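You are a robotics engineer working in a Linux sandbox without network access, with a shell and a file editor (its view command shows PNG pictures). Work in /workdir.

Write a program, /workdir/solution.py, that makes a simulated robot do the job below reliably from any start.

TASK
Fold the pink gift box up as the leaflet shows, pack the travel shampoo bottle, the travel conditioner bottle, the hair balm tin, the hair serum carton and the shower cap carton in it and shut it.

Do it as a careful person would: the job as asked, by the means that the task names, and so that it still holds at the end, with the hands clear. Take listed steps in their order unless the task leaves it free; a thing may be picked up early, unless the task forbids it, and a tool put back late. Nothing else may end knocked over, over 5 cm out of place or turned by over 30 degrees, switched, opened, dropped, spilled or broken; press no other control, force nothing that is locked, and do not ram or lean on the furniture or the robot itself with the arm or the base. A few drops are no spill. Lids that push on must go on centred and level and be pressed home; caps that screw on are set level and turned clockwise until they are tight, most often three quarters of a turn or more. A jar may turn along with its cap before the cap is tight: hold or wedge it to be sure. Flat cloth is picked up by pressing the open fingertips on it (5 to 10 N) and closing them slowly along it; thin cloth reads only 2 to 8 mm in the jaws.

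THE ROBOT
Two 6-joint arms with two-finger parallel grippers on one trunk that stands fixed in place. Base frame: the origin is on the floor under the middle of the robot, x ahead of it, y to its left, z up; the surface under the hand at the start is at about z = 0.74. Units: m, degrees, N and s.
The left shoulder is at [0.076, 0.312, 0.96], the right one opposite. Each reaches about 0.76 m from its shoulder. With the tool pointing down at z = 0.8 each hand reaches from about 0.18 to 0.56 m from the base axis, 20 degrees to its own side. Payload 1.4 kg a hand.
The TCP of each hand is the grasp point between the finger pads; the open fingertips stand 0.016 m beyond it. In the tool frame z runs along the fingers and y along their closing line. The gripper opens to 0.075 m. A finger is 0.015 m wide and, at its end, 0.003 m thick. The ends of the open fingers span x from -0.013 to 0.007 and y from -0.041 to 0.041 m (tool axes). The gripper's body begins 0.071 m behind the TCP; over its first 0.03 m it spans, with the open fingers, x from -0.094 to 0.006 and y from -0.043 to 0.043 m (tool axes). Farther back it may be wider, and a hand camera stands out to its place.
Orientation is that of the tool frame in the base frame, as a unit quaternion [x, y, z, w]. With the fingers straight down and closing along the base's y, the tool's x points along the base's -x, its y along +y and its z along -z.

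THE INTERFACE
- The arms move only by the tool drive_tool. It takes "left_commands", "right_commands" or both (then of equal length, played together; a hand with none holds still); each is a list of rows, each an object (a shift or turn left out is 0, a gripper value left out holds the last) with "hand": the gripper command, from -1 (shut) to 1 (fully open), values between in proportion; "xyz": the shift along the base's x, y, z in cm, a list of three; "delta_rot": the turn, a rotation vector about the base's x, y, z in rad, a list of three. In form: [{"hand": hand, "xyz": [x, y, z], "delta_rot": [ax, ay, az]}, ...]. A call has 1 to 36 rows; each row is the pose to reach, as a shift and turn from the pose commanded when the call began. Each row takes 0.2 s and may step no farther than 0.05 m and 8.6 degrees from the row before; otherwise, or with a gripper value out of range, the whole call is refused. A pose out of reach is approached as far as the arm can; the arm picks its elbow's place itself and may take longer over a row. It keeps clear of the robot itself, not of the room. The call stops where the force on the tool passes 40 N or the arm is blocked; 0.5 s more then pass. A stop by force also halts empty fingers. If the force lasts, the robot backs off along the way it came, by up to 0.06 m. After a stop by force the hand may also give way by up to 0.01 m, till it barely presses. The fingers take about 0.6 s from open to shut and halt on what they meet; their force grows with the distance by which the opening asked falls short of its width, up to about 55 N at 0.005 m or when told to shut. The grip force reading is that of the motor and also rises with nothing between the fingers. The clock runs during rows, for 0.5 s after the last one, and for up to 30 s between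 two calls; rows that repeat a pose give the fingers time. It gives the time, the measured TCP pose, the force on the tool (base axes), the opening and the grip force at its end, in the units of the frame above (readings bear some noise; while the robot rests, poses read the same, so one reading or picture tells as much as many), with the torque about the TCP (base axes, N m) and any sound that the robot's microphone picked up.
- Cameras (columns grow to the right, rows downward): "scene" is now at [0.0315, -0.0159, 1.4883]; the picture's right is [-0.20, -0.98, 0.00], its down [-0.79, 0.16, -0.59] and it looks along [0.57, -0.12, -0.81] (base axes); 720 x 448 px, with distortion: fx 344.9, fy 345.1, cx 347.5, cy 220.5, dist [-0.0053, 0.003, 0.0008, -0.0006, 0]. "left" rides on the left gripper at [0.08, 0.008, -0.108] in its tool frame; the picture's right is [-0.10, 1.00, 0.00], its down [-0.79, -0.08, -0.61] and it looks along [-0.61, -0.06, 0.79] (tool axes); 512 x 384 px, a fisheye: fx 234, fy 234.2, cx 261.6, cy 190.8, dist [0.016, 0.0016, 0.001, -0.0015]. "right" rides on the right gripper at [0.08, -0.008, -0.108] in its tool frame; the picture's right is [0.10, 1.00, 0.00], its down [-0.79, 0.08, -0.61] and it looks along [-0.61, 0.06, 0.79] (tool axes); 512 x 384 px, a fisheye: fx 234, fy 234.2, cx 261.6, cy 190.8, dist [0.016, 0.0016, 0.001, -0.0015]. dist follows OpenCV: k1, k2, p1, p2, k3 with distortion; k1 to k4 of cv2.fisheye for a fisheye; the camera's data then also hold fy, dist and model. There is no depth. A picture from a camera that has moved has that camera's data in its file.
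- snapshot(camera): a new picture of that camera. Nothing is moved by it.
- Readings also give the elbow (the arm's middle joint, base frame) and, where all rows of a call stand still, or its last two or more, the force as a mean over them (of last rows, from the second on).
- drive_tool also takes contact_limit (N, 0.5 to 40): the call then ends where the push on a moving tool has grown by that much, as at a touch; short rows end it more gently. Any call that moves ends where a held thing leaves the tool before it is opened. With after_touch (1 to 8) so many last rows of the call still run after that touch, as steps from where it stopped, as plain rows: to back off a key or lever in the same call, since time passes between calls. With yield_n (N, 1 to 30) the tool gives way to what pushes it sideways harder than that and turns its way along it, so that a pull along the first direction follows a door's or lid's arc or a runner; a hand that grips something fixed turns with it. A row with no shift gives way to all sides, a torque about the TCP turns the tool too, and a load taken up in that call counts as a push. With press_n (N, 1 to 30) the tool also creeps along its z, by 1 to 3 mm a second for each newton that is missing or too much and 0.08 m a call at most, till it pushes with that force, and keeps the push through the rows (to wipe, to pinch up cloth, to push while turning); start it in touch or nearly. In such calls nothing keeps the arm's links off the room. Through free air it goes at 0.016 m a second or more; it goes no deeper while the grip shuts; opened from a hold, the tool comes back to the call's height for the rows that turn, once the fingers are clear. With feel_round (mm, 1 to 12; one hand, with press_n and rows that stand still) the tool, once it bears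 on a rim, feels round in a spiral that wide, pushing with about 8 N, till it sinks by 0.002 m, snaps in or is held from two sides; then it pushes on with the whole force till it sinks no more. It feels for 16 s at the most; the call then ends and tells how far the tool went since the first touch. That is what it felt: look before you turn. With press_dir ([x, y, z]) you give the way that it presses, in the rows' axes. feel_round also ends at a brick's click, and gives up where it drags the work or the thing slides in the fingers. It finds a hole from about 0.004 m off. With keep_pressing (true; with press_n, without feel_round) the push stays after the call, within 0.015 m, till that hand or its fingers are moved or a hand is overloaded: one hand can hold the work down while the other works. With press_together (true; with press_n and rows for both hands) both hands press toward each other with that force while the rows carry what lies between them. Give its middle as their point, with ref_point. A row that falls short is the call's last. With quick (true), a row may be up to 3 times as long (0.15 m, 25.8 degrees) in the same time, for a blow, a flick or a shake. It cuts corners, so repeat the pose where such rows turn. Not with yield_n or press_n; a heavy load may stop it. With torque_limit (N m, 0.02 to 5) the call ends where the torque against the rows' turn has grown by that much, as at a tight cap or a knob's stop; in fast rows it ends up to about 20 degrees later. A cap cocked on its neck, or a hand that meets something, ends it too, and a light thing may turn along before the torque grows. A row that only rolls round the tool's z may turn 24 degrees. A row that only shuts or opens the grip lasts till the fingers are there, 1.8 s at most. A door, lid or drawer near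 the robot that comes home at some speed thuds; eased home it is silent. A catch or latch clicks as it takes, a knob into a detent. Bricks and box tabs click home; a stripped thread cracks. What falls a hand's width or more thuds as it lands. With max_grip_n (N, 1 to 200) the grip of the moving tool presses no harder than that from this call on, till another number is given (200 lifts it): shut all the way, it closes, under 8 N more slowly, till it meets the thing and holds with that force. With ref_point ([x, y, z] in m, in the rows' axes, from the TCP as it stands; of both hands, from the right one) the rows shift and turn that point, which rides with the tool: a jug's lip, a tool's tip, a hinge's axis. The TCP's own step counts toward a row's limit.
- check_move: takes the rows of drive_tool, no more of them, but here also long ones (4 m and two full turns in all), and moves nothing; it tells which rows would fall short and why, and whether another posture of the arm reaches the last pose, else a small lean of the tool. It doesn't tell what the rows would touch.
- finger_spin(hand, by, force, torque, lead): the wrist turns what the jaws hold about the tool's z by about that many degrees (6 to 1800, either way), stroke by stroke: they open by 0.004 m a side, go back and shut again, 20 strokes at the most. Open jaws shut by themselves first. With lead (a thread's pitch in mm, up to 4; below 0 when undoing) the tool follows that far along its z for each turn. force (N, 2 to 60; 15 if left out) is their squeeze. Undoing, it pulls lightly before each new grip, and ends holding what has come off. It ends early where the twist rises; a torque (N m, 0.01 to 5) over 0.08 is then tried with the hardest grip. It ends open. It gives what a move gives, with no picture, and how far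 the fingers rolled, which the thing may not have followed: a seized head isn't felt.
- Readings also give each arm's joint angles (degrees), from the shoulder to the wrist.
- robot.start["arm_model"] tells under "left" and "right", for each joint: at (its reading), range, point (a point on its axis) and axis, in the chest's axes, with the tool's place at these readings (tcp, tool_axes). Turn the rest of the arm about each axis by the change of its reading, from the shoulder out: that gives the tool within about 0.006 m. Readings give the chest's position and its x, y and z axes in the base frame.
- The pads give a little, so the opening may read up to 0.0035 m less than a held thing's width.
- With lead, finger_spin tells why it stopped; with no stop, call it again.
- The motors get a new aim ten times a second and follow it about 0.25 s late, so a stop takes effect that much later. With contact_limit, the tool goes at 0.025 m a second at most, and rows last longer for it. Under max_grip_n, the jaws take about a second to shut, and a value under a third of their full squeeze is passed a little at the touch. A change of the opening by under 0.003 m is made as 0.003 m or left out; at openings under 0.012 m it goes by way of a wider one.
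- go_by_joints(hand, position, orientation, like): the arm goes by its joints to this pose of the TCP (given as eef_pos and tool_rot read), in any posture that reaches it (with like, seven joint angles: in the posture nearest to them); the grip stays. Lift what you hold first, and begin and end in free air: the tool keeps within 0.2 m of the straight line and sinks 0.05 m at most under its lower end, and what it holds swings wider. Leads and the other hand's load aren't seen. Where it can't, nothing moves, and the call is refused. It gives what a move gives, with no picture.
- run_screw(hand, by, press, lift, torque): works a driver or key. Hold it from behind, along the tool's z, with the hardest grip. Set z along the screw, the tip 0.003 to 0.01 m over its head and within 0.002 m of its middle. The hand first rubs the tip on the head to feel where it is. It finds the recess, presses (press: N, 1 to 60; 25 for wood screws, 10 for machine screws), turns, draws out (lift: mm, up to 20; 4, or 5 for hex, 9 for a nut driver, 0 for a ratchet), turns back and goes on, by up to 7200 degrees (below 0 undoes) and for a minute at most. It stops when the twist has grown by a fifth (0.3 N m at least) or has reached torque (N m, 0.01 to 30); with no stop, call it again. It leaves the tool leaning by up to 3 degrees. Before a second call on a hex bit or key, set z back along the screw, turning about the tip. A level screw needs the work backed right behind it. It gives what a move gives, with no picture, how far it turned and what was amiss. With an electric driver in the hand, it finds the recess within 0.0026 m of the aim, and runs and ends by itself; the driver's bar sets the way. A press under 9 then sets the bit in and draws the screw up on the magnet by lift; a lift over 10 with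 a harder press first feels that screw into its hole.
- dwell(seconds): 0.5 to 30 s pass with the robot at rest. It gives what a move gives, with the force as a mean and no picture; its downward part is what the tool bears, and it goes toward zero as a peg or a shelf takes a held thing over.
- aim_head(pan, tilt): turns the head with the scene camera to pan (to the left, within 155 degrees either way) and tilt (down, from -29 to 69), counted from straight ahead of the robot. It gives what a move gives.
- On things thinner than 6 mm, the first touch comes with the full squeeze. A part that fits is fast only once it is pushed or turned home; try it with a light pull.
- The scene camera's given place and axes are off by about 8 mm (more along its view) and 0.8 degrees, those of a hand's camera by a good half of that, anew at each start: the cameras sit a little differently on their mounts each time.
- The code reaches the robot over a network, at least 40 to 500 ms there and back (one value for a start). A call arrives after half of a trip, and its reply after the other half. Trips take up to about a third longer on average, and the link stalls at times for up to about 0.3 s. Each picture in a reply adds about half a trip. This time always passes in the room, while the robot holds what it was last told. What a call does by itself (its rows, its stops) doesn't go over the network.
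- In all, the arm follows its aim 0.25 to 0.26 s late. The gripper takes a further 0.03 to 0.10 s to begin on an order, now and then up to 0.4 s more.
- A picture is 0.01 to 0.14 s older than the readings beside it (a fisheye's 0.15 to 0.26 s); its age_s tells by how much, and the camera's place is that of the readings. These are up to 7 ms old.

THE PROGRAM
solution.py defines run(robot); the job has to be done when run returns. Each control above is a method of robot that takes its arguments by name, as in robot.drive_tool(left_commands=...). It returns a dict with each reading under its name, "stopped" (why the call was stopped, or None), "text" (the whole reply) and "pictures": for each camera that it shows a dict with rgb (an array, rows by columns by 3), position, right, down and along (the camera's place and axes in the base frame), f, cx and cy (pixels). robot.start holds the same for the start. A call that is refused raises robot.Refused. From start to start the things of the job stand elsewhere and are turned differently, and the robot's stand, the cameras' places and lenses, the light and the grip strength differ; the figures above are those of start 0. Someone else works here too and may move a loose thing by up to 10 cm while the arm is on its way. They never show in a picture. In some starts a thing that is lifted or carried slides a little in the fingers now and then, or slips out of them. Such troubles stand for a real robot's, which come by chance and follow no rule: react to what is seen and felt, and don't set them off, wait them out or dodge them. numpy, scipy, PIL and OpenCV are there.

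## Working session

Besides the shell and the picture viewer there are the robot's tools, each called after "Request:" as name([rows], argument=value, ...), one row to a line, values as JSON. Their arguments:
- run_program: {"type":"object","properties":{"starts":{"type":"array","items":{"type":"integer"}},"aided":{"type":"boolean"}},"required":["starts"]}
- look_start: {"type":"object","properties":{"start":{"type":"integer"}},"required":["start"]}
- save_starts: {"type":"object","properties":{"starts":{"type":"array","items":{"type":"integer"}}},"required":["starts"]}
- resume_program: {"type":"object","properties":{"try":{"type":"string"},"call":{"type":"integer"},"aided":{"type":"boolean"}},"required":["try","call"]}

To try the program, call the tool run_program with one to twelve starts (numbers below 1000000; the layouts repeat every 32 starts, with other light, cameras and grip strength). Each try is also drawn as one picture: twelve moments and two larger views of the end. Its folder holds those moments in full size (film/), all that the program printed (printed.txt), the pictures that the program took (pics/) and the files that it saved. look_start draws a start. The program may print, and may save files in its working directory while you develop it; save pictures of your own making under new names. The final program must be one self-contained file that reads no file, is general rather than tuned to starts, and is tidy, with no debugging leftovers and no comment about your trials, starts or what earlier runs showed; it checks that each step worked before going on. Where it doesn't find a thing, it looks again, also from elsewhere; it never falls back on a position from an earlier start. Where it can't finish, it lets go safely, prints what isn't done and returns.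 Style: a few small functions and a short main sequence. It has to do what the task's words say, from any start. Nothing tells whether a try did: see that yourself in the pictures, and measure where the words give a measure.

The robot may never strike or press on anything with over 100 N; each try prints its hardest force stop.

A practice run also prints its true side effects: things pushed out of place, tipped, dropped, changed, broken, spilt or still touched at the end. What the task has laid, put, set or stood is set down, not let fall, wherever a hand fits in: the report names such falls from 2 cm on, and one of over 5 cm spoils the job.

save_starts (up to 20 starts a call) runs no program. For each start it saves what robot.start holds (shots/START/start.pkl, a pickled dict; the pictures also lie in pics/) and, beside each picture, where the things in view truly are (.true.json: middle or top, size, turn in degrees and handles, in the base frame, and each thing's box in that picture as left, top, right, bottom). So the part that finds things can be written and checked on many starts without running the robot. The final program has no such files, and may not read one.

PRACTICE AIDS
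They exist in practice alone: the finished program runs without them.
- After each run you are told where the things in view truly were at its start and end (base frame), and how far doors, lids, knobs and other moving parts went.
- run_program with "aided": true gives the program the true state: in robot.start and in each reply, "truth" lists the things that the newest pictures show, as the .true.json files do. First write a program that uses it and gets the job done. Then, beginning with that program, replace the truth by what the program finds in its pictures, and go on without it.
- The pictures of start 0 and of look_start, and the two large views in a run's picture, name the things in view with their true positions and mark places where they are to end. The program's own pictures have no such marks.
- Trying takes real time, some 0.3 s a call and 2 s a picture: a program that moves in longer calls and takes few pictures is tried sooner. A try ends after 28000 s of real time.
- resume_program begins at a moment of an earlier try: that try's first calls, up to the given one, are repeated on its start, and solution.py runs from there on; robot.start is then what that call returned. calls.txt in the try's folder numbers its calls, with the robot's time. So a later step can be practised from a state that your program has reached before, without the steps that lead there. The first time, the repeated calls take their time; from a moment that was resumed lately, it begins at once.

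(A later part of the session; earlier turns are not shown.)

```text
truly, at the start (base frame, m): pink gift box middle [0.547, -0.227, 0.741], turned 164.0 degrees; travel shampoo bottle middle [0.465, 0.012, 0.75], turned 82.0 degrees; pink gift box inside top [0.547, -0.228, 0.743], turned 164.0 degrees; travel conditioner bottle middle [0.367, 0.033, 0.75], turned 42.0 degrees; hair balm tin middle [0.438, 0.159, 0.75], turned -141.0 degrees; hair serum carton middle [0.629, 0.002, 0.75], turned -70.0 degrees; shower cap carton middle [0.534, 0.229, 0.749], turned 139.0 degrees; pink gift box right side middle [0.436, -0.194, 0.741], turned to 0.0 degrees (shut 90.0, open 0.0); pink gift box right front ear middle [0.467, -0.086, 0.741], turned to -0.0 degrees (shut 90.0, open 0.0); pink gift box right back ear middle [0.405, -0.3, 0.741], turned to 0.0 degrees (shut 90.0, open 0.0); pink gift box front wall middle [0.578, -0.12, 0.741], turned to -0.0 degrees (shut 90.0, open 0.0); pink gift box wall top middle [0.586, -0.093, 0.741], turned to -0.0 degrees (shut 90.0, open 0.0); pink gift box inner wall middle [0.594, -0.067, 0.741], turned to -0.0 degrees (shut 90.0, open 0.0); pink gift box back wall middle [0.516, -0.334, 0.741], turned to -0.0 degrees (shut 90.0, open 0.0); pink gift box right lid wing middle [0.383, -0.409, 0.741], turned to 0.0 degrees (shut 90.0, open 0.0); pink gift box lid middle [0.486, -0.435, 0.741], turned to 0.0 degrees (shut 90.0, open 0.0)
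truly, at the end (base frame, m): pink gift box middle [0.397, 0.004, 0.741], turned 175.0 degrees; travel shampoo bottle middle [0.426, -0.047, 0.753], turned -6.0 degrees; pink gift box inside top [0.397, 0.003, 0.743], turned 175.0 degrees; travel conditioner bottle middle [0.429, -0.001, 0.753], turned 175.0 degrees; hair balm tin middle [0.346, -0.021, 0.753], turned -140.0 degrees; shower cap carton middle [0.364, 0.049, 0.752], turned 175.0 degrees; red switch cap middle [0.5, -0.635, 0.747], turned -90.0 degrees; blue switch cap middle [0.47, -0.7, 0.747], turned -90.0 degrees; hairdryer fan motor middle [0.575, -0.715, 0.772], turned -90.0 degrees; copper heater coil middle [0.625, -0.635, 0.774], turned -90.0 degrees
truly, parts that move: pink gift box right side turns from 90 (shut) to 0 (open) degrees: 0 at the start, -0.2 to 142.9 on the way, 89.6 at the end; pink gift box right front ear turns from 90 (shut) to 0 (open) degrees: -0 at the start, -18.3 to 156.1 on the way, 89.6 at the end; pink gift box right back ear turns from 90 (shut) to 0 (open) degrees: 0 at the start, -18.2 to 166.9 on the way, 90.1 at the end; pink gift box front wall turns from 90 (shut) to 0 (open) degrees: -0 at the start, -0.1 to 90.9 on the way, 89.5 at the end; pink gift box wall top turns from 90 (shut) to 0 (open) degrees: -0 at the start, -0 to 96.5 on the way, 79 at the end; pink gift box inner wall turns from 90 (shut) to 0 (open) degrees: -0 at the start, -0 to 108.8 on the way, 100 at the end; pink gift box back wall turns from 90 (shut) to 0 (open) degrees: -0 at the start, -0.1 to 90.5 on the way, 87.6 at the end; pink gift box right lid wing turns from 90 (shut) to 0 (open) degrees: 0 at the start, 0 to 172 on the way, 99.4 at the end

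start 32: the program ran to its end; ended at 796 s after 424 calls; force stops 0; side effects: none; picture: runs/072_start32/film.png
truly, at the start (base frame, m): pink gift box middle [0.461, -0.174, 0.741], turned 164.0 degrees; travel shampoo bottle middle [0.52, 0.21, 0.75], turned -56.0 degrees; pink gift box inside top [0.461, -0.176, 0.743], turned 164.0 degrees; travel conditioner bottle middle [0.324, 0.156, 0.75], turned 165.0 degrees; hair balm tin middle [0.475, 0.343, 0.75], turned 72.0 degrees; hair serum carton middle [0.641, 0.108, 0.75], turned 29.0 degrees; shower cap carton middle [0.51, 0.11, 0.749], turned -103.0 degrees; pink gift box right side middle [0.35, -0.141, 0.741], turned to 0.0 degrees (shut 90.0, open 0.0); pink gift box right front ear middle [0.381, -0.034, 0.741], turned to -0.0 degrees (shut 90.0, open 0.0); pink gift box right back ear middle [0.319, -0.248, 0.741], turned to 0.0 degrees (shut 90.0, open 0.0); pink gift box front wall middle [0.492, -0.067, 0.741], turned to -0.0 degrees (shut 90.0, open 0.0); pink gift box wall top middle [0.5, -0.04, 0.741], turned to -0.0 degrees (shut 90.0, open 0.0); pink gift box inner wall middle [0.508, -0.014, 0.741], turned to 0.0 degrees (shut 90.0, open 0.0); pink gift box back wall middle [0.43, -0.281, 0.741], turned to -0.0 degrees (shut 90.0, open 0.0); pink gift box right lid wing middle [0.298, -0.356, 0.741], turned to 0.0 degrees (shut 90.0, open 0.0); pink gift box left side middle [0.573, -0.207, 0.741], turned to 0.0 degrees (shut 90.0, open 0.0)
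truly, at the end (base frame, m): pink gift box middle [0.404, 0.005, 0.741], turned 175.0 degrees; travel shampoo bottle middle [0.43, -0.049, 0.753], turned -6.0 degrees; pink gift box inside top [0.404, 0.004, 0.743], turned 175.0 degrees; travel conditioner bottle middle [0.434, -0.001, 0.753], turned 175.0 degrees; hair balm tin middle [0.352, -0.023, 0.753], turned 61.0 degrees; shower cap carton middle [0.363, 0.05, 0.752], turned -4.0 degrees; red switch cap middle [0.45, -0.585, 0.747], turned -90.0 degrees; blue switch cap middle [0.42, -0.65, 0.747], turned -90.0 degrees; hairdryer fan motor middle [0.525, -0.665, 0.772], turned -90.0 degrees; copper heater coil middle [0.575, -0.585, 0.774], turned -90.0 degrees; teal hairdryer housing middle [0.424, -0.811, 0.767], turned -86.0 degrees
truly, parts that move: pink gift box right side turns from 90 (shut) to 0 (open) degrees: 0 at the start, -0.1 to 143.2 on the way, 89.5 at the end; pink gift box right front ear turns from 90 (shut) to 0 (open) degrees: -0 at the start, -14.7 to 156.9 on the way, 89.6 at the end; pink gift box right back ear turns from 90 (shut) to 0 (open) degrees: 0 at the start, -14.9 to 167.1 on the way, 89.5 at the end; pink gift box front wall turns from 90 (shut) to 0 (open) degrees: -0 at the start, -0.1 to 90.9 on the way, 89.5 at the end; pink gift box wall top turns from 90 (shut) to 0 (open) degrees: -0 at the start, -0.6 to 97.3 on the way, 79.2 at the end; pink gift box inner wall turns from 90 (shut) to 0 (open) degrees: 0 at the start, 0 to 108.5 on the way, 99.8 at the end; pink gift box back wall turns from 90 (shut) to 0 (open) degrees: -0 at the start, -0.6 to 90.5 on the way, 88.9 at the end; pink gift box right lid wing turns from 90 (shut) to 0 (open) degrees: 0 at the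 start, 0 to 172 on the way, 98.9 at the end

start 33: the program ran to its end; ended at 1194 s after 539 calls; force stops 0; side effects: none; picture: runs/072_start33/film.png
truly, at the start (base frame, m): pink gift box middle [0.458, -0.279, 0.741], turned 165.0 degrees; travel shampoo bottle middle [0.366, 0.044, 0.75], turned 57.0 degrees; pink gift box inside top [0.458, -0.281, 0.743], turned 165.0 degrees; travel conditioner bottle middle [0.658, 0.142, 0.75], turned 110.0 degrees; hair balm tin middle [0.549, 0.246, 0.75], turned -28.0 degrees; hair serum carton middle [0.619, -0.045, 0.75], turned 175.0 degrees; shower cap carton middle [0.524, 0.043, 0.749], turned 123.0 degrees; pink gift box right side middle [0.346, -0.25, 0.741], turned to 0.0 degrees (shut 90.0, open 0.0); pink gift box right front ear middle [0.375, -0.141, 0.741], turned to -0.0 degrees (shut 90.0, open 0.0); pink gift box right back ear middle [0.318, -0.357, 0.741], turned to 0.0 degrees (shut 90.0, open 0.0); pink gift box front wall middle [0.487, -0.172, 0.741], turned to -0.0 degrees (shut 90.0, open 0.0); pink gift box wall top middle [0.494, -0.145, 0.741], turned to -0.0 degrees (shut 90.0, open 0.0); pink gift box inner wall middle [0.501, -0.118, 0.741], turned to -0.0 degrees (shut 90.0, open 0.0); pink gift box back wall middle [0.43, -0.387, 0.741], turned to -0.0 degrees (shut 90.0, open 0.0); pink gift box left side middle [0.571, -0.309, 0.741], turned to 0.0 degrees (shut 90.0, open 0.0); pink gift box right lid wing middle [0.299, -0.466, 0.741], turned to 0.0 degrees (shut 90.0, open 0.0)
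truly, at the end (base frame, m): pink gift box middle [0.404, -0.012, 0.741], turned 175.0 degrees; travel shampoo bottle middle [0.418, -0.067, 0.753], turned 174.0 degrees; pink gift box inside top [0.404, -0.013, 0.743], turned 175.0 degrees; travel conditioner bottle middle [0.427, -0.024, 0.753], turned 171.0 degrees; hair balm tin middle [0.341, -0.036, 0.753], turned -30.0 degrees; hair serum carton middle [0.444, 0.028, 0.753], turned 174.0 degrees; shower cap carton middle [0.365, 0.028, 0.752], turned 177.0 degrees; pink gift box lid flap middle [0.379, -0.284, 0.844], turned to 65.9 degrees (shut 90.0, open 0.0); pink gift box right lid wing middle [0.301, -0.202, 0.801], turned to 97.3 degrees (shut 90.0, open 0.0); pink gift box lid middle [0.385, -0.217, 0.783], turned to 30.5 degrees (shut 90.0, open 0.0); red switch cap middle [0.5, -0.685, 0.747], turned -90.0 degrees; pink gift box left lid wing middle [0.474, -0.218, 0.801], turned to 83.9 degrees (shut 90.0, open 0.0); blue switch cap middle [0.47, -0.75, 0.747], turned -90.0 degrees
truly, parts that move: pink gift box right side turns from 90 (shut) to 0 (open) degrees: 0 at the start, -0.1 to 142 on the way, 89.1 at the end; pink gift box right front ear turns from 90 (shut) to 0 (open) degrees: -0 at the start, -12.2 to 156.1 on the way, 89.6 at the end; pink gift box right back ear turns from 90 (shut) to 0 (open) degrees: 0 at the start, -12.5 to 167.5 on the way, 94.5 at the end; pink gift box front wall turns from 90 (shut) to 0 (open) degrees: -0 at the start, -0.1 to 90.7 on the way, 89.5 at the end; pink gift box wall top turns from 90 (shut) to 0 (open) degrees: -0 at the start, -0 to 97.4 on the way, 78 at the end; pink gift box inner wall turns from 90 (shut) to 0 (open) degrees: -0 at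 the start, -0 to 108.7 on the way, 101 at the end; pink gift box back wall turns from 90 (shut) to 0 (open) degrees: -0 at the start, -0.1 to 89 on the way, 0.1 at the end; pink gift box left side turns from 90 (shut) to 0 (open) degrees: 0 at the start, 0 to 142.3 on the way, 88.8 at the end
Stopped: five tries to shut the lid failed. Not done: shut the lid

start 34: the program ran to its end; ended at 1008 s after 539 calls; force stops 0; side effects: none; picture: runs/072_start34/film.png
truly, at the start (base frame, m): pink gift box middle [0.405, -0.216, 0.741], turned -142.0 degrees; travel shampoo bottle middle [0.409, 0.049, 0.75], turned -15.0 degrees; pink gift box inside top [0.406, -0.217, 0.743], turned -142.0 degrees; travel conditioner bottle middle [0.402, 0.155, 0.75], turned -165.0 degrees; hair balm tin middle [0.522, 0.046, 0.75], turned 54.0 degrees; hair serum carton middle [0.623, -0.026, 0.75], turned 170.0 degrees; shower cap carton middle [0.55, 0.176, 0.749], turned 145.0 degrees; pink gift box front wall middle [0.336, -0.128, 0.741], turned to -0.0 degrees (shut 90.0, open 0.0); pink gift box wall top middle [0.319, -0.106, 0.741], turned to -0.0 degrees (shut 90.0, open 0.0); pink gift box right front ear middle [0.244, -0.199, 0.741], turned to -0.0 degrees (shut 90.0, open 0.0); pink gift box right side middle [0.313, -0.287, 0.741], turned to 0.0 degrees (shut 90.0, open 0.0); pink gift box inner wall middle [0.302, -0.084, 0.741], turned to 0.0 degrees (shut 90.0, open 0.0); pink gift box left front ear middle [0.427, -0.055, 0.741], turned to -0.0 degrees (shut 90.0, open 0.0); pink gift box left side middle [0.496, -0.144, 0.741], turned to 0.0 degrees (shut 90.0, open 0.0); pink gift box back wall middle [0.473, -0.303, 0.741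], turned to -0.0 degrees (shut 90.0, open 0.0); pink gift box right back ear middle [0.382, -0.374, 0.741], turned to 0.0 degrees (shut 90.0, open 0.0)
truly, at the end (base frame, m): pink gift box middle [0.39, -0.025, 0.741], turned 175.0 degrees; travel shampoo bottle middle [0.415, -0.068, 0.753], turned 1.0 degrees; pink gift box inside top [0.39, -0.027, 0.743], turned 175.0 degrees; travel conditioner bottle middle [0.42, -0.029, 0.753], turned -176.0 degrees; hair balm tin middle [0.333, -0.051, 0.753], turned 1.0 degrees; hair serum carton middle [0.43, 0.014, 0.753], turned 177.0 degrees; shower cap carton middle [0.348, 0.015, 0.752], turned 176.0 degrees; pink gift box lid flap middle [0.367, -0.299, 0.84], turned to 70.1 degrees (shut 90.0, open 0.0); pink gift box right lid wing middle [0.29, -0.218, 0.799], turned to 98.1 degrees (shut 90.0, open 0.0); red switch cap middle [0.45, -0.685, 0.747], turned -90.0 degrees; pink gift box lid middle [0.373, -0.232, 0.781], turned to 28.8 degrees (shut 90.0, open 0.0); blue switch cap middle [0.42, -0.75, 0.747], turned -90.0 degrees; pink gift box left lid wing middle [0.462, -0.233, 0.799], turned to 84.9 degrees (shut 90.0, open 0.0); copper heater coil middle [0.575, -0.685, 0.774], turned -90.0 degrees; hairdryer fan motor middle [0.525, -0.765, 0.772], turned -90.0 degrees
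truly, parts that move: pink gift box front wall turns from 90 (shut) to 0 (open) degrees: -0 at the start, -0 to 90.7 on the way, 89.5 at the end; pink gift box wall top turns from 90 (shut) to 0 (open) degrees: -0 at the start, -0.3 to 98.1 on the way, 79.3 at the end; pink gift box right front ear turns from 90 (shut) to 0 (open) degrees: -0 at the start, -13.3 to 154.4 on the way, 89.6 at the end; pink gift box right side turns from 90 (shut) to 0 (open) degrees: 0 at the start, -0.1 to 142.5 on the way, 89.6 at the end; pink gift box inner wall turns from 90 (shut) to 0 (open) degrees: 0 at the start, 0 to 109.2 on the way, 99.7 at the end; pink gift box left front ear turns from 90 (shut) to 0 (open) degrees: -0 at the start, -15 to 151.9 on the way, 89.6 at the end; pink gift box left side turns from 90 (shut) to 0 (open) degrees: 0 at the start, 0 to 143.4 on the way, 88.8 at the end; pink gift box back wall turns from 90 (shut) to 0 (open) degrees: -0 at the start, -0.1 to 90.6 on the way, 0 at the end
Stopped: five tries to shut the lid failed. Not done: shut the lid

start 35: the program ran to its end; ended at 740 s after 405 calls; force stops 0; side effects: none; picture: runs/072_start35/film.png
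truly, at the start (base frame, m): pink gift box middle [0.466, -0.191, 0.741], turned -169.0 degrees; travel shampoo bottle middle [0.433, 0.159, 0.75], turned -39.0 degrees; pink gift box inside top [0.467, -0.192, 0.743], turned -169.0 degrees; travel conditioner bottle middle [0.256, 0.093, 0.75], turned -95.0 degrees; hair balm tin middle [0.319, 0.217, 0.75], turned -7.0 degrees; hair serum carton middle [0.606, 0.055, 0.75], turned -70.0 degrees; shower cap carton middle [0.56, 0.261, 0.749], turned 174.0 degrees; pink gift box right front ear middle [0.331, -0.103, 0.741], turned to -0.0 degrees (shut 90.0, open 0.0); pink gift box right side middle [0.352, -0.213, 0.741], turned to 0.0 degrees (shut 90.0, open 0.0); pink gift box front wall middle [0.445, -0.082, 0.741], turned to -0.0 degrees (shut 90.0, open 0.0); pink gift box wall top middle [0.439, -0.054, 0.741], turned to -0.0 degrees (shut 90.0, open 0.0); pink gift box inner wall middle [0.434, -0.027, 0.741], turned to -0.0 degrees (shut 90.0, open 0.0); pink gift box right back ear middle [0.374, -0.322, 0.741], turned to 0.0 degrees (shut 90.0, open 0.0); pink gift box back wall middle [0.488, -0.3, 0.741], turned to -0.0 degrees (shut 90.0, open 0.0); pink gift box left front ear middle [0.558, -0.058, 0.741], turned to -0.0 degrees (shut 90.0, open 0.0); pink gift box left side middle [0.58, -0.168, 0.741], turned to 0.0 degrees (shut 90.0, open 0.0)
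truly, at the end (base frame, m): pink gift box middle [0.41, 0.004, 0.741], turned 175.0 degrees; travel shampoo bottle middle [0.436, -0.048, 0.753], turned -5.0 degrees; pink gift box inside top [0.41, 0.002, 0.743], turned 175.0 degrees; travel conditioner bottle middle [0.442, -0.001, 0.753], turned 175.0 degrees; hair serum carton middle [0.45, 0.047, 0.753], turned -6.0 degrees; shower cap carton middle [0.356, 0.045, 0.752], turned 172.0 degrees; red switch cap middle [0.45, -0.585, 0.747], turned -90.0 degrees; blue switch cap middle [0.42, -0.65, 0.747], turned -90.0 degrees; hairdryer fan motor middle [0.525, -0.665, 0.772], turned -90.0 degrees; copper heater coil middle [0.575, -0.585, 0.774], turned -90.0 degrees; teal hairdryer housing middle [0.424, -0.811, 0.767], turned -86.0 degrees
truly, parts that move: pink gift box right front ear turns from 90 (shut) to 0 (open) degrees: -0 at the start, -16.7 to 154.9 on the way, 89.6 at the end; pink gift box right side turns from 90 (shut) to 0 (open) degrees: 0 at the start, -0.1 to 142.3 on the way, 89.7 at the end; pink gift box front wall turns from 90 (shut) to 0 (open) degrees: -0 at the start, -0 to 90.7 on the way, 89.5 at the end; pink gift box wall top turns from 90 (shut) to 0 (open) degrees: -0 at the start, -0.3 to 97.6 on the way, 79.5 at the end; pink gift box inner wall turns from 90 (shut) to 0 (open) degrees: -0 at the start, -0 to 108.7 on the way, 99.5 at the end; pink gift box right back ear turns from 90 (shut) to 0 (open) degrees: 0 at the start, -16.7 to 168.1 on the way, 89.4 at the end; pink gift box back wall turns from 90 (shut) to 0 (open) degrees: -0 at the start, -2.2 to 90.5 on the way, 86.9 at the end; pink gift box left front ear turns from 90 (shut) to 0 (open) degrees: -0 at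 the start, -10 to 153.1 on the way, 89.6 at the end

start 36: the program ran to its end; ended at 778 s after 426 calls; force stops 0; side effects: none; picture: runs/072_start36/film.png
truly, at the start (base frame, m): pink gift box middle [0.412, -0.222, 0.741], turned 160.0 degrees; travel shampoo bottle middle [0.323, 0.179, 0.75], turned -129.0 degrees; pink gift box inside top [0.412, -0.223, 0.743], turned 160.0 degrees; travel conditioner bottle middle [0.485, 0.041, 0.75], turned -62.0 degrees; hair balm tin middle [0.426, 0.2, 0.75], turned 29.0 degrees; hair serum carton middle [0.587, 0.077, 0.75], turned -118.0 degrees; shower cap carton middle [0.589, 0.204, 0.749], turned -88.0 degrees; pink gift box right side middle [0.303, -0.181, 0.741], turned to 0.0 degrees (shut 90.0, open 0.0); pink gift box right front ear middle [0.343, -0.076, 0.741], turned to -0.0 degrees (shut 90.0, open 0.0); pink gift box right back ear middle [0.265, -0.285, 0.741], turned to 0.0 degrees (shut 90.0, open 0.0); pink gift box front wall middle [0.451, -0.117, 0.741], turned to -0.0 degrees (shut 90.0, open 0.0); pink gift box wall top middle [0.461, -0.091, 0.741], turned to -0.0 degrees (shut 90.0, open 0.0); pink gift box back wall middle [0.373, -0.326, 0.741], turned to -0.0 degrees (shut 90.0, open 0.0); pink gift box inner wall middle [0.47, -0.065, 0.741], turned to 0.0 degrees (shut 90.0, open 0.0); pink gift box right lid wing middle [0.236, -0.391, 0.741], turned to 0.0 degrees (shut 90.0, open 0.0); pink gift box left side middle [0.521, -0.262, 0.741], turned to 0.0 degrees (shut 90.0, open 0.0)
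truly, at the end (base frame, m): pink gift box middle [0.396, 0.002, 0.741], turned 176.0 degrees; travel shampoo bottle middle [0.425, -0.051, 0.753], turned 176.0 degrees; pink gift box inside top [0.396, 0.0, 0.743], turned 176.0 degrees; travel conditioner bottle middle [0.429, -0.003, 0.753], turned -4.0 degrees; shower cap carton middle [0.354, 0.042, 0.752], turned -3.0 degrees; red switch cap middle [0.45, -0.635, 0.747], turned -90.0 degrees; blue switch cap middle [0.42, -0.7, 0.747], turned -90.0 degrees; copper heater coil middle [0.575, -0.635, 0.774], turned -90.0 degrees; hairdryer fan motor middle [0.525, -0.715, 0.772], turned -90.0 degrees; teal hairdryer housing middle [0.424, -0.861, 0.767], turned -86.0 degrees
truly, parts that move: pink gift box right side turns from 90 (shut) to 0 (open) degrees: 0 at the start, -0.1 to 143.1 on the way, 89.5 at the end; pink gift box right front ear turns from 90 (shut) to 0 (open) degrees: -0 at the start, -18.9 to 155.1 on the way, 89.6 at the end; pink gift box right back ear turns from 90 (shut) to 0 (open) degrees: 0 at the start, -18.8 to 168.8 on the way, 89.5 at the end; pink gift box front wall turns from 90 (shut) to 0 (open) degrees: -0 at the start, -0 to 90.9 on the way, 89.5 at the end; pink gift box wall top turns from 90 (shut) to 0 (open) degrees: -0 at the start, -0.2 to 98 on the way, 80.4 at the end; pink gift box back wall turns from 90 (shut) to 0 (open) degrees: -0 at the start, -0.1 to 90.5 on the way, 89.1 at the end; pink gift box inner wall turns from 90 (shut) to 0 (open) degrees: 0 at the start, 0 to 108.6 on the way, 98.6 at the end; pink gift box right lid wing turns from 90 (shut) to 0 (open) degrees: 0 at the start, 0 to 172 on the way, 98.6 at the end

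start 37: the program ran to its end; ended at 1133 s after 543 calls; force stops 0; side effects: none; picture: runs/072_start37/film.png
truly, at the start (base frame, m): pink gift box middle [0.428, -0.12, 0.741], turned 155.0 degrees; travel shampoo bottle middle [0.525, 0.15, 0.75], turned 101.0 degrees; pink gift box inside top [0.427, -0.121, 0.743], turned 155.0 degrees; travel conditioner bottle middle [0.281, 0.181, 0.75], turned 168.0 degrees; hair balm tin middle [0.596, 0.313, 0.75], turned -132.0 degrees; hair serum carton middle [0.614, 0.111, 0.75], turned 29.0 degrees; shower cap carton middle [0.422, 0.267, 0.749], turned -170.0 degrees; pink gift box right side middle [0.323, -0.07, 0.741], turned to 0.0 degrees (shut 90.0, open 0.0); pink gift box right front ear middle [0.371, 0.032, 0.741], turned to -0.0 degrees (shut 90.0, open 0.0); pink gift box right back ear middle [0.275, -0.17, 0.741], turned to 0.0 degrees (shut 90.0, open 0.0); pink gift box front wall middle [0.475, -0.019, 0.741], turned to -0.0 degrees (shut 90.0, open 0.0); pink gift box wall top middle [0.487, 0.006, 0.741], turned to -0.0 degrees (shut 90.0, open 0.0); pink gift box back wall middle [0.38, -0.22, 0.741], turned to -0.0 degrees (shut 90.0, open 0.0); pink gift box inner wall middle [0.499, 0.031, 0.741], turned to -0.0 degrees (shut 90.0, open 0.0); pink gift box right lid wing middle [0.237, -0.273, 0.741], turned to 0.0 degrees (shut 90.0, open 0.0); pink gift box lid middle [0.334, -0.316, 0.741], turned to 0.0 degrees (shut 90.0, open 0.0)
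truly, at the end (base frame, m): pink gift box middle [0.393, 0.001, 0.741], turned 170.0 degrees; travel shampoo bottle middle [0.428, -0.024, 0.753], turned -176.0 degrees; pink gift box inside top [0.392, -0.001, 0.743], turned 170.0 degrees; travel conditioner bottle middle [0.428, 0.012, 0.753], turned -176.0 degrees; hair balm tin middle [0.329, 0.006, 0.753], turned 161.0 degrees; hair serum carton middle [0.438, 0.047, 0.753], turned -1.0 degrees; shower cap carton middle [0.359, 0.049, 0.752], turned 170.0 degrees; blue switch cap middle [0.42, -0.6, 0.747], turned -90.0 degrees; red switch cap middle [0.45, -0.535, 0.747], turned -90.0 degrees; pink gift box lid flap middle [0.357, -0.201, 0.916], turned to 61.0 degrees (shut 90.0, open 0.0); hairdryer fan motor middle [0.525, -0.615, 0.772], turned -90.0 degrees; pink gift box lid middle [0.362, -0.171, 0.828], turned to 40.5 degrees (shut 90.0, open 0.0); pink gift box right lid wing middle [0.282, -0.142, 0.84], turned to 99.6 degrees (shut 90.0, open 0.0); copper heater coil middle [0.575, -0.535, 0.774], turned -90.0 degrees; teal hairdryer housing middle [0.424, -0.761, 0.767], turned -86.0 degrees; pink gift box left lid wing middle [0.448, -0.171, 0.84], turned to 99.7 degrees (shut 90.0, open 0.0)
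truly, parts that move: pink gift box right side turns from 90 (shut) to 0 (open) degrees: 0 at the start, -0.1 to 142.5 on the way, 89.1 at the end; pink gift box right front ear turns from 90 (shut) to 0 (open) degrees: -0 at the start, -13.2 to 157.6 on the way, 89.6 at the end; pink gift box right back ear turns from 90 (shut) to 0 (open) degrees: 0 at the start, -13.4 to 172 on the way, 103.3 at the end; pink gift box front wall turns from 90 (shut) to 0 (open) degrees: -0 at the start, -0.1 to 90.6 on the way, 89.5 at the end; pink gift box wall top turns from 90 (shut) to 0 (open) degrees: -0 at the start, -0 to 97.3 on the way, 78.6 at the end; pink gift box back wall turns from 90 (shut) to 0 (open) degrees: -0 at the start, -0.1 to 90.5 on the way, 35.8 at the end; pink gift box inner wall turns from 90 (shut) to 0 (open) degrees: -0 at the start, -0 to 108.7 on the way, 100.4 at the end; pink gift box right lid wing turns from 90 (shut) to 0 (open) degrees: 0 at the start, 0 to 172 on the way, 99.6 at the end
Stopped: five tries to shut the lid failed. Not done: shut the lid

start 38: the program ran to its end; ended at 805 s after 418 calls; force stops 0; side effects: none; picture: runs/072_start38/film.png
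truly, at the start (base frame, m): pink gift box middle [0.472, -0.173, 0.741], turned 157.0 degrees; travel shampoo bottle middle [0.316, 0.091, 0.75], turned -132.0 degrees; pink gift box inside top [0.471, -0.175, 0.743], turned 157.0 degrees; travel conditioner bottle middle [0.451, 0.174, 0.75], turned 110.0 degrees; hair balm tin middle [0.561, 0.075, 0.75], turned -35.0 degrees; hair serum carton middle [0.532, 0.241, 0.75], turned -124.0 degrees; shower cap carton middle [0.342, 0.203, 0.749], turned 4.0 degrees; pink gift box right side middle [0.365, -0.127, 0.741], turned to 0.0 degrees (shut 90.0, open 0.0); pink gift box right front ear middle [0.41, -0.024, 0.741], turned to -0.0 degrees (shut 90.0, open 0.0); pink gift box right back ear middle [0.321, -0.229, 0.741], turned to 0.0 degrees (shut 90.0, open 0.0); pink gift box front wall middle [0.516, -0.071, 0.741], turned to -0.0 degrees (shut 90.0, open 0.0); pink gift box wall top middle [0.527, -0.046, 0.741], turned to -0.0 degrees (shut 90.0, open 0.0); pink gift box back wall middle [0.428, -0.275, 0.741], turned to -0.0 degrees (shut 90.0, open 0.0); pink gift box inner wall middle [0.538, -0.02, 0.741], turned to 0.0 degrees (shut 90.0, open 0.0); pink gift box right lid wing middle [0.287, -0.334, 0.741], turned to 0.0 degrees (shut 90.0, open 0.0); pink gift box left side middle [0.578, -0.219, 0.741], turned to 0.0 degrees (shut 90.0, open 0.0)
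truly, at the end (base frame, m): pink gift box inside top [0.404, 0.007, 0.743], turned 177.0 degrees; hair serum carton middle [0.441, 0.051, 0.753], turned 178.0 degrees; red switch cap middle [0.45, -0.585, 0.747], turned -90.0 degrees; blue switch cap middle [0.42, -0.65, 0.747], turned -90.0 degrees; hairdryer fan motor middle [0.525, -0.665, 0.772], turned -90.0 degrees; copper heater coil middle [0.575, -0.585, 0.774], turned -90.0 degrees; teal hairdryer housing middle [0.424, -0.811, 0.767], turned -86.0 degrees
truly, parts that move: pink gift box right side turns from 90 (shut) to 0 (open) degrees: 0 at the start, -0.2 to 142.5 on the way, 89.6 at the end; pink gift box right front ear turns from 90 (shut) to 0 (open) degrees: -0 at the start, -17.5 to 156.5 on the way, 89.6 at the end; pink gift box right back ear turns from 90 (shut) to 0 (open) degrees: 0 at the start, -17.4 to 166.9 on the way, 89.5 at the end; pink gift box front wall turns from 90 (shut) to 0 (open) degrees: -0 at the start, -0.1 to 91.3 on the way, 89.5 at the end; pink gift box wall top turns from 90 (shut) to 0 (open) degrees: -0 at the start, -0 to 96.6 on the way, 78.9 at the end; pink gift box back wall turns from 90 (shut) to 0 (open) degrees: -0 at the start, -0.1 to 90.5 on the way, 87.6 at the end; pink gift box inner wall turns from 90 (shut) to 0 (open) degrees: 0 at the start, 0 to 110.4 on the way, 100.1 at the end; pink gift box right lid wing turns from 90 (shut) to 0 (open) degrees: 0 at the start, 0 to 172 on the way, 99.3 at the end

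start 52: the program ran to its end; ended at 899 s after 434 calls; force stops 0; side effects: none; picture: runs/072_start52/film.png
truly, at the start (base frame, m): pink gift box middle [0.503, -0.195, 0.741], turned 172.0 degrees; travel shampoo bottle middle [0.489, 0.103, 0.75], turned 112.0 degrees; pink gift box inside top [0.503, -0.196, 0.743], turned 172.0 degrees; travel conditioner bottle middle [0.321, 0.002, 0.75], turned 42.0 degrees; hair balm tin middle [0.404, 0.168, 0.75], turned 123.0 degrees; hair serum carton middle [0.546, 0.285, 0.75], turned -47.0 degrees; shower cap carton middle [0.595, 0.122, 0.749], turned -99.0 degrees; pink gift box right front ear middle [0.405, -0.066, 0.741], turned to -0.0 degrees (shut 90.0, open 0.0); pink gift box right side middle [0.388, -0.178, 0.741], turned to 0.0 degrees (shut 90.0, open 0.0); pink gift box front wall middle [0.519, -0.084, 0.741], turned to -0.0 degrees (shut 90.0, open 0.0); pink gift box wall top middle [0.523, -0.057, 0.741], turned to -0.0 degrees (shut 90.0, open 0.0); pink gift box right back ear middle [0.372, -0.287, 0.741], turned to 0.0 degrees (shut 90.0, open 0.0); pink gift box inner wall middle [0.527, -0.03, 0.741], turned to 0.0 degrees (shut 90.0, open 0.0); pink gift box back wall middle [0.487, -0.305, 0.741], turned to -0.0 degrees (shut 90.0, open 0.0); pink gift box left front ear middle [0.634, -0.1, 0.741], turned to -0.0 degrees (shut 90.0, open 0.0); pink gift box right lid wing middle [0.366, -0.397, 0.741], turned to 0.0 degrees (shut 90.0, open 0.0)
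truly, at the end (base frame, m): pink gift box middle [0.399, -0.008, 0.741], turned 175.0 degrees; travel shampoo bottle middle [0.427, -0.059, 0.753], turned -5.0 degrees; pink gift box inside top [0.399, -0.009, 0.743], turned 175.0 degrees; travel conditioner bottle middle [0.431, -0.012, 0.753], turned 174.0 degrees; hair balm tin middle [0.349, -0.034, 0.753], turned 139.0 degrees; hair serum carton middle [0.434, 0.034, 0.753], turned -6.0 degrees; red switch cap middle [0.45, -0.635, 0.747], turned -90.0 degrees; blue switch cap middle [0.42, -0.7, 0.747], turned -90.0 degrees; hairdryer fan motor middle [0.525, -0.715, 0.772], turned -90.0 degrees; copper heater coil middle [0.575, -0.635, 0.774], turned -90.0 degrees; teal hairdryer housing middle [0.424, -0.861, 0.767], turned -86.0 degrees
truly, parts that move: pink gift box right front ear turns from 90 (shut) to 0 (open) degrees: -0 at the start, -14.4 to 157.4 on the way, 89.6 at the end; pink gift box right side turns from 90 (shut) to 0 (open) degrees: 0 at the start, -0.2 to 143 on the way, 89.5 at the end; pink gift box front wall turns from 90 (shut) to 0 (open) degrees: -0 at the start, -0 to 90.7 on the way, 89.5 at the end; pink gift box wall top turns from 90 (shut) to 0 (open) degrees: -0 at the start, -0.2 to 96.9 on the way, 80.5 at the end; pink gift box right back ear turns from 90 (shut) to 0 (open) degrees: 0 at the start, -14.6 to 165.6 on the way, 89.6 at the end; pink gift box inner wall turns from 90 (shut) to 0 (open) degrees: 0 at the start, 0 to 104.5 on the way, 98.5 at the end; pink gift box back wall turns from 90 (shut) to 0 (open) degrees: -0 at the start, -0.1 to 90.6 on the way, 89.6 at the end; pink gift box left front ear turns from 90 (shut) to 0 (open) degrees: -0 at the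 start, -8.5 to 150.6 on the way, 89.6 at the end
```

```bash
cd /workdir; cp -r src old/src_072; ./sm 072; ./lg 072 33 19 | head -48
```

```text
072_start28 |0|1|2|3|4 LS83|5 RS83|6 LF87|7 RF89|8 FW90 WT81 IW98|9 RB94|10 LB90|11 BW40 LID21|12 LW66|13 RW66|14 LID5 FL66|15 LW100|16 RW100|17|18|19 BW88 LID94 FL86 end robot 768s real 1489s
072_start29 |0|1|2|3|4 LS83|5 RS83|6 LF87|7 RF89|8 FW90 WT80 IW99|9 RB94|10 LB89|11 BW40 LID17|12 LW66|13 RW65|14 LID5 FL66|15 LW99|16 RW100|17|18 BW2|19 BW88 LID94 FL86 end robot 926s real 1804s
072_start30 |0|1|2|3|4 LS83|5 RS83|6 LF86|7 RF87|8 FW90 WT80 IW99|9 RB94|10 LB89|11 BW40 LID19|12 LW66|13 RW65|14 LID5 FL66|15 LW98|16 RW99|17|18 s s FAIL|18 FAIL|18 FAIL|18 FAIL|18 FAIL end robot 1036s real 1907s
072_start31 |0|1|2|3|4 LS83|5 RS83|6 LF83|7 RF90|8 FW90 WT80 IW99|9 RB92|10 LB89|11 BW90 LID17|12 BW37 LW66|13 RW66|14 LID5 FL66|15 LW100|16 RW100|17 BW3|18 s|19 BW88 LID94 FL86 end robot 912s real 1798s
072_start32 |0|1|2|3|4 FAIL LS15|4 LS82|5 RS84|6 LF84|7 RF88|8 FW90 WT80 IW99|9 RB92|10 LB89|11 BW39 LID15|12 LW65|13 RW65|14 LID5 FL65|15 LW99|16 RW99|17|18|19 BW89 LID93 FL87 end robot 795s real 1615s
072_start33 |0|1|2|3|4 LS84|5 RS83|6 LF86|7 RF88|8 FW90 WT82 IW97|9 RB95|10 LB90|11 BW40 LID28|12 LW66|13 RW66|14 LID6 FL66|15 LW100|16 RW100|17 BW2|18|19 FAIL BW20 LID20 LW96|19 FAIL BW7 LID33|19 o FAIL LW86|19 FAIL|19 FAIL end robot 1190s real 2114s
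072_start34 |0|1|2|3|4 LS84|5 RS83|6 LF86|7 RF88|8 FW90 WT80 IW99|9 RB94|10 LB89|11 BW42 LID25|12 LW65|13 RW65|14 LID7 FL65|15 LW99|16 RW98|17|18|19 FAIL BW12 LID35|19 o R R o FAIL BW2 LW93 FL70|19 FAIL LW89|19 FAIL LW85|19 FAIL end robot 1006s real 1985s
072_start35 |0|1|2|3|4 LS82|5 RS83|6 LF86|7 RF88|8 FW90 WT80 IW99|9 RB93|10 LB88|11 BW39 LID15|12 LW65|13 RW65|14 LID5 FL65|15 LW99|16 RW99|17 BW2|18 S|19 BW87 LID86 FL91 end robot 739s real 1546s
072_start36 |0|1|2|3|4 LS83|5 RS83|6 LF81|7 RF88|8 FW90 WT82 IW97|9 RB94|10 LB89|11 BW40 LID19|12 LW65|13 RW65|14 LID5 FL65|15 LW99|16 RW99|17 BW2|18|19 BW89 LID93 FL87 end robot 777s real 1667s
072_start37 |0|1|2|3|4 LS84|5 RS84|6 LF86|7 RF89|8 FW90 WT80 IW99|9 RB92|10 LB91|11 BW40 LID20|12 LW66|13 RW66|14 LID5 FL66|15 LW100|16 RW100|17|18|19 FAIL BW47 LID43|19 FAIL|19 FAIL RB103 LB103 LID61|19 FAIL|19 FAIL BW36 LID40 FL61 end robot 1130s real 2078s
072_start38 |0|1|2|3|4 LS83|5 RS83|6 LF85|7 RF88|8 FW90 WT81 IW98|9 RB92|10 LB90|11 BW40 LID18|12 LW65|13 RW66|14 LID5 FL66|15 LW99|16 RW100|17 BW3|18|19 BW88 LID94 FL86 end robot 804s real 1586s
072_start52 |0|1|2|3|4 FAIL LS16|4 LS82|5 RS83|6 LF85|7 RF89|8 FW90 WT80 IW99|9 RB94|10 LB89|11 BW40 LID16|12 LW66|13 RW66|14 LID5 FL66|15 LW100|16 RW100|17 BW2|18 o o|19 BW90 LID93 FL88 end robot 897s real 1777s
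== 19 shut the lid call 382 robot 893s
 = locate err[-4 -12 1] 
385 take:1092 l[-7 3 -5]F[-1 0 -1]o38
386 set_gr642 l[-8 3 -6]F[1 -1 0]o9 | box[4 15 2 -2 0] white[352 -21 3 -25 0] green[442 47 4 176 0] blue[364 51 3 176 0]
387 take:1094 l[-9 3 -7]F[-2 1 -9]o9
 = locate err[-4 -13 1] 
389 travel669 r[0 -2 0]F[2 -1 0]o75 | box[4 13 1 -1 0]
390 lift_l1561 l[-7 9 -7]F[-1 1 2]o9 r[3 -1 -1]F[0 1 0]o75 | box[6 21 9 0 5] purple[434 -37 15 176 5] orange[436 10 11 176 5] white[354 -12 13 -24 5] green[444 57 7 176 5] blue[365 59 6 177 5] LID7
391 lift_l1563 r[0 3 0]F[0 1 0]o75 | LID11
392 lift_l1564 l[-8 6 -7]F[3 -1 -8]o9 r[-1 6 3]F[1 0 0]o75 | box[8 17 1 0 0] purple[436 -43 3 176 0] orange[437 4 3 177 0] white[355 -18 3 -24 0] green[445 51 3 177 0] blue[367 54 2 177 0]
393 lift_l1565 r[-1 4 -1]F[-2 0 0]o75 | LID31
394 swing_1578 r[0 2 1]F[-1 0 -1]o75 | LID47
395 swing_1579 r[-5 -3 -9]F[1 1 0]o36 | LID53
396 releas1070 l[-6 6 -4]F[-2 1 1]o9
397 set_gr642 l[-1 2 -2]F[0 0 0]o34 | blue[367 49 2 177 0]
398 releas1072 l[-1 1 0]F[0 1 0]o34
399 swing_1582 l[-1 -2 -1]F[-1 0 0]o75
400 swing_1585 r[-6 -4 -8]F[1 1 0]o36 | LID58
401 swing_1585 r[2 -6 8]F[2 2 -2]o40 | box[15 36 1 3 0] purple[447 -24 3 179 0] orange[446 23 3 180 0] white[365 -3 3 -21 0] green[451 71 3 180 0] blue[373 65 2 -180 0] LW98
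402 swing_1585 r[10 -2 30]F[2 3 -7]o40 | box[24 54 1 5 0] purple[458 -5 3 -179 0] orange[456 42 3 -179 0] white[376 14 3 -19 0] green[460 90 3 -179 0] blue[382 82 2 -178 0]
403 swing_1587 r[0 0 -3]F[-1 0 1]o75 | box[15 46 1 5 0] purple[450 -13 3 -179 0] orange[448 35 3 -179 0] white[367 6 3 -19 0] green[451 82 3 -179 0] blue[373 74 2 -178 0] LW96 LID20 RW98
404 stand_1130 l[-1 -1 -1]F[-2 0 1]o75
405 stand_1130 l[-2 -1 -3]F[1 0 2]o75
406 stand_1130 l[-1 -1 -2]F[1 0 1]o75
407 travel669 l[-2 -3 -2]F[1 2 1]o75 | BW20 LB88
 = recognise 0 {'back': 4, 'lid': 4, 'flap': 65}
== -> False RS89 LS89 RF90 LF90 RB95 LB88 FW90 WT81 IW98 BW20 LID20 RW98 LW96 FL66
410 view:689 scene | box[18 2 1 -11 0]
 = locate err[-13 -5 9] 
== 19 shut the lid call 410 robot 951s
411 travel669 l[-1 2 3]F[1 -1 0]o38 | box[13 5 1 -9 0]
 = locate err[-10 -4 9] 
413 take:1092 l[-5 4 -4]F[1 0 0]o38 | box[10 4 1 -9 0]
414 set_gr642 l[-7 4 -5]F[-2 1 -1]o9 | box[21 13 2 -1 0] purple[459 -1 3 -173 0] orange[453 45 3 -173 0] white[375 10 3 -13 0] green[454 97 4 -172 0] blue[378 79 2 -169 0]
415 take:1094 l[-8 5 -6]F[0 3 -7]o9
 = locate err[-15 2 9] 
417 carry:1103 l[-7 4 -6]F[1 0 1]o9 | box[14 -2 3 -9 1]
418 carry:1105 l[-6 5 -6]F[-2 0 -8]o9 | box[13 4 1 -8 0] purple[419 -71 3 164 0] orange[432 -26 3 164 0] white[347 -28 3 -36 0] green[453 21 3 165 0] blue[376 34 2 168 0]
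 = locate err[-9 -10 8] 
420 travel669 r[-1 0 0]F[3 -1 -1]o75 | box[9 10 1 -8 0]
421 lift_l1561 l[-8 25 -7]a7F[-1 -1 1]o9 r[7 -11 0]F[-1 5 -1]o75 | box[8 36 3 -6 1] purple[423 -45 5 166 1] orange[435 0 4 166 1] white[349 -4 4 -34 1] green[454 48 4 167 1] blue[377 59 3 170 1] IW101 WT79 LID27
422 lift_l1563 r[12 -17 6]F[-2 9 -3]o75 | box[9 43 2 -5 0] purple[426 -38 3 167 0] orange[437 7 3 167 0] white[352 2 3 -34 0] green[456 56 4 168 0] blue[378 65 3 171 0] LID30
423 lift_l1564 l[-10 35 -6]a7F[2 -11 -10]o10 r[12 -14 8]F[-1 10 -4]o75
424 lift_l1565 r[-3 2 2]F[-1 1 1]o75 | box[4 25 1 -7 0] purple[417 -55 3 165 0] orange[429 -10 3 165 0] white[344 -13 3 -35 0] green[450 38 3 166 0] blue[372 49 2 169 0] LID34
425 swing_1578 r[-2 4 2]F[-1 0 -1]o75 | LID50
426 swing_1579 r[-3 3 0]F[-1 0 -2]o36 | LID74
427 releas1070 l[-12 14 -4]a4F[1 -3 0]o9 | box[3 18 2 -8 0] purple[414 -62 3 164 0] orange[427 -17 3 164 0] white[342 -19 3 -36 0] green[448 30 4 165 0] blue[371 43 3 168 0]
428 set_gr642 l[-5 8 -4]F[0 0 0]o35
```

```bash
cd /workdir && ./lg 072 34 19 | head -40;  ./lg 072 37 19 | head -50
```

```text
== 19 shut the lid call 381 robot 764s
 = locate err[7 1 0] 
384 take:1092 l[-6 4 -4]F[2 0 0]o38
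385 set_gr642 l[-6 3 -5]F[0 0 -2]o9 | box[-8 1 1 0 0] white[341 -33 3 5 0] blue[351 37 2 176 0]
386 take:1094 l[-7 3 -5]F[1 0 -10]o9
 = locate err[7 1 0] 
388 travel669 r[-1 0 -1]F[2 0 1]o75 | box[-7 -1 1 0 0]
389 lift_l1561 l[-6 7 -6]F[-2 1 2]o9 r[0 -1 -4]F[-1 0 0]o75 | box[-7 7 10 1 6] purple[421 -51 16 -3 6] orange[425 -5 12 177 6] white[343 -25 14 6 6] green[433 42 8 177 6] blue[352 45 7 177 6]
390 lift_l1563 r[2 -3 1]F[-2 3 -1]o75 | LW96 LID16
391 lift_l1564 l[-7 4 -5]F[1 -2 -10]o9 r[-1 5 3]F[0 1 0]o75 | box[-5 3 1 1 0] purple[423 -56 3 -3 0] orange[426 -10 3 177 0] white[344 -31 3 6 0] green[434 38 3 177 0] blue[353 40 2 177 0] LID14
392 lift_l1565 r[0 3 1]F[1 -1 1]o75 | LID35
393 swing_1578 r[-1 3 0]F[-1 1 0]o75 | LID54
394 swing_1579 r[-1 1 0]F[2 1 -2]o36 | LID73
395 releas1070 l[-5 5 -4]F[0 0 1]o9
396 set_gr642 l[-5 4 -4]F[0 -1 0]o35
397 releas1072 l[-1 1 -3]F[0 -1 1]o35
398 swing_1582 l[1 0 -2]F[-1 0 0]o74 | LB91
399 swing_1585 r[8 -2 12]F[3 3 -4]o36 | box[-2 19 1 3 0] purple[429 -32 3 5 0] orange[431 7 3 179 0] white[350 -16 3 9 0] green[437 55 3 179 0] blue[356 53 2 180 0]
400 swing_1585 r[14 1 31]a5F[2 5 -8]o40 | box[5 41 1 5 0] purple[439 -2 3 8 0] orange[438 34 3 -172 0] white[358 4 3 10 0] green[443 78 3 -179 0] blue[362 73 2 -179 0]
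401 swing_1587 r[-1 0 -4]F[1 0 0]o75 | LW98 LID35
402 stand_1130 l[0 0 -1]F[-1 -1 0]o74
403 stand_1130 l[-1 1 -3]F[1 1 1]o74
404 stand_1130 l[0 0 -1]F[1 1 0]o74
405 travel669 l[-2 0 1]F[0 1 0]o74 | LB89 BW12
 = recognise 0 {'back': 4, 'lid': 4, 'flap': 65}
== -> False RS90 LS89 RF90 LF90 RB94 LB89 FW90 WT80 IW99 BW12 LID35 RW98 LW98 FL65
408 view:689 scene | box[-7 -1 1 0 0]
 = locate err[7 1 0] 
== 19 shut the lid call 408 robot 811s
 = locate err[7 3 3] 
411 take:1092 l[-5 3 -3]F[-1 0 0]o38 | box[-7 -3 1 -3 0]
412 set_gr642 l[-6 3 -3]F[1 0 -1]o9 | box[-4 3 1 0 0] purple[442 6 3 10 0] orange[441 46 3 -167 0] white[359 10 3 10 0] green[445 86 3 -176 0] blue[363 78 2 -176 0]
413 take:1094 l[-6 4 -4]F[0 -1 -10]o9
 = locate err[8 37 4] 
415 carry:1103 l[-5 4 -6]F[1 0 2]o9 | box[-8 -37 2 -4 0]
416 carry:1105 l[-5 7 -4]F[3 -1 -9]o9 | box[-4 -35 1 -3 0] purple[410 -88 3 -3 0] orange[418 -50 3 180 0] white[330 -66 3 -3 0] green[431 -11 3 171 0] blue[349 -1 2 171 0]
 = locate err[8 39 2] 
418 travel669 r[-1 -3 2]F[3 -1 0]o75 | box[-8 -39 1 -2 0]
419 lift_l1561 l[-6 17 -11]a4F[-2 1 2]o9 r[0 1 6]F[-1 1 0]o75 | box[-7 -23 7 0 3] purple[414 -73 10 -1 3] orange[421 -34 8 -178 3] white[333 -53 10 -1 3] green[432 6 6 173 3] blue[350 13 5 173 3] LW94 FL76 LID28
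420 lift_l1563 r[-3 3 -1]F[-2 1 1]o75 | FL70
== 19 shut the lid call 371 robot 818s
372 travel669 l[-1 -2 1]F[1 -1 0]o38 | box[0 9 1 0 0]
 = locate err[0 -9 0] 
374 take:1092 l[-4 5 -5]F[1 -1 0]o38
375 set_gr642 l[-3 3 -4]F[1 -1 -1]o9 | box[0 12 1 -1 0] purple[426 -59 3 179 0] orange[427 -13 3 180 0] white[330 -26 3 179 0] blue[353 33 2 179 0]
376 take:1094 l[-3 5 -5]F[3 0 -9]o9
 = locate err[0 -10 1] 
378 carry:1103 l[-4 2 -6]F[0 0 0]o9 | box[0 10 3 -1 1] orange[427 -14 4 -180 1]
379 carry:1105 l[-3 5 -5]F[-1 1 -10]o9 | box[0 11 1 0 0] purple[422 -56 3 174 0] orange[428 -10 3 175 0] white[330 -14 3 174 0] green[437 37 3 -6 0] blue[358 43 2 174 0]
 = locate err[1 -10 1] 
382 lift_l1561 l[-6 5 -5]F[-3 2 3]o9 r[0 -1 1]F[-1 1 0]o75 | box[-3 15 10 -1 5] purple[420 -50 16 174 5] orange[426 -4 11 175 5] white[328 -8 13 174 5] green[436 43 8 -6 5] blue[356 49 7 174 5] LW98
383 lift_l1563 r[-1 0 -1]F[-1 1 1]o75
384 lift_l1564 l[-4 7 -5]F[2 -4 -12]o9 r[-1 2 0]F[-1 0 1]o75 | box[-1 13 1 -1 0] purple[422 -53 3 174 0] orange[428 -8 3 175 0] white[330 -12 3 174 0] green[438 40 3 -6 0] blue[358 45 2 174 0] LID8
385 lift_l1565 r[1 2 0]F[-1 0 0]o75 | LID24
386 swing_1578 r[1 1 2]F[-1 0 0]o75 | LID35
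387 swing_1579 r[-4 2 -5]F[0 0 -1]o36 | FL69 LID41
388 releas1070 l[-4 5 -4]F[2 -2 1]o9
389 set_gr642 l[-2 4 -4]F[1 1 0]o34
390 releas1072 l[1 2 -3]F[-1 0 1]o34
391 swing_1582 l[0 2 -5]F[1 0 0]o75
392 swing_1585 r[-3 1 -5]F[3 3 -1]o36 | LID44
393 swing_1585 r[-2 -3 -5]F[3 1 -1]o40 | FL67
394 swing_1585 r[-1 -6 -5]F[1 2 0]o40 | LID58
395 swing_1585 r[-1 0 0]F[1 0 -2]o30 | LID68
396 view:689 scene | BW90
 = locate err[1 -9 1] 
397 tuck_f1615 l[-2 0 -1]F[1 0 -1]o67 | box[-1 9 1 0 0]
398 tuck_f1616 r[2 4 5]F[0 1 -1]o0
399 lead_f1600 l[-3 0 -3]F[-1 0 0]o62 r[2 4 4]F[0 2 0]o0 | FL76 LID70
400 lead_f1600 l[-3 1 -6]F[0 -2 -1]o57 r[2 4 4]F[1 3 0]o0 | FL92
401 lead_f1600 l[-4 0 -5]F[0 -4 -2]o52 r[2 4 4]F[0 4 0]o0 | FL109 LID72
402 lead_f1600 l[-4 -1 -4]F[-1 -2 0]o52 r[2 5 4]F[0 4 0]o0 | LID75
403 lead_f1600 l[-3 -3 -2]F[1 -2 -1]o52 r[2 5 4]F[0 5 -1]o0 | FL112
404 lead_f1600 l[-3 -6 0]F[0 -3 -2]o52 r[2 5 4]F[0 5 0]o0 | FL116
405 lead_f1600 l[-3 -8 5]F[-1 -4 -5]o52 r[2 4 3]F[0 4 -1]o0
406 tuck_f1620 l[-1 -8 3]F[1 -1 -5]o63 r[2 3 2]F[0 1 0]o0 | FL101
407 tuck_f1622 l[0 -9 21]F[2 0 -18]o60 | FL96 LID77
408 tuck_f1623 l[1 -8 20]F[1 -1 -19]o60 r[2 5 2]F[-1 3 0]o0 | RW104
409 tuck_f1624 l[-1 -3 -2]F[1 -1 -1]o60 r[0 -1 -2]F[0 0 1]o0 | white[333 -11 3 175 0] BW87 FL67 RW100 LID72
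410 stand_1130 l[0 0 0]F[-2 0 -1]o60 r[0 0 0]F[0 -1 0]o0
411 stand_1130 l[0 -1 -5]F[1 -1 0]o60 r[-1 1 -1]F[0 1 1]o0 | BW81 LID60
412 stand_1130 l[-1 -2 -2]F[-2 2 0]o60 r[2 1 -1]F[-2 -1 1]o0 | BW70 RB90 LID55 LB89
413 travel669 l[0 -3 1]F[2 2 1]o75 | LID43 BW47
 = find_items blue[1 -10 0] green[1 -10 2] white[2 -12 0] orange[1 -10 1] purple[1 -9 0]
 = recognise 2 {'back': 55, 'lid': 35, 'flap': 65}
== -> False RS90 LS89 RF90 LF90 RB90 LB89 FW90 WT79 IW100 BW47 LID43 RW100 LW98 FL66
417 view:689 scene | box[0 13 1 -1 0]
 = locate err[0 -13 1] 
== 19 shut the lid call 417 robot 899s
 = locate err[0 -13 0] 
```

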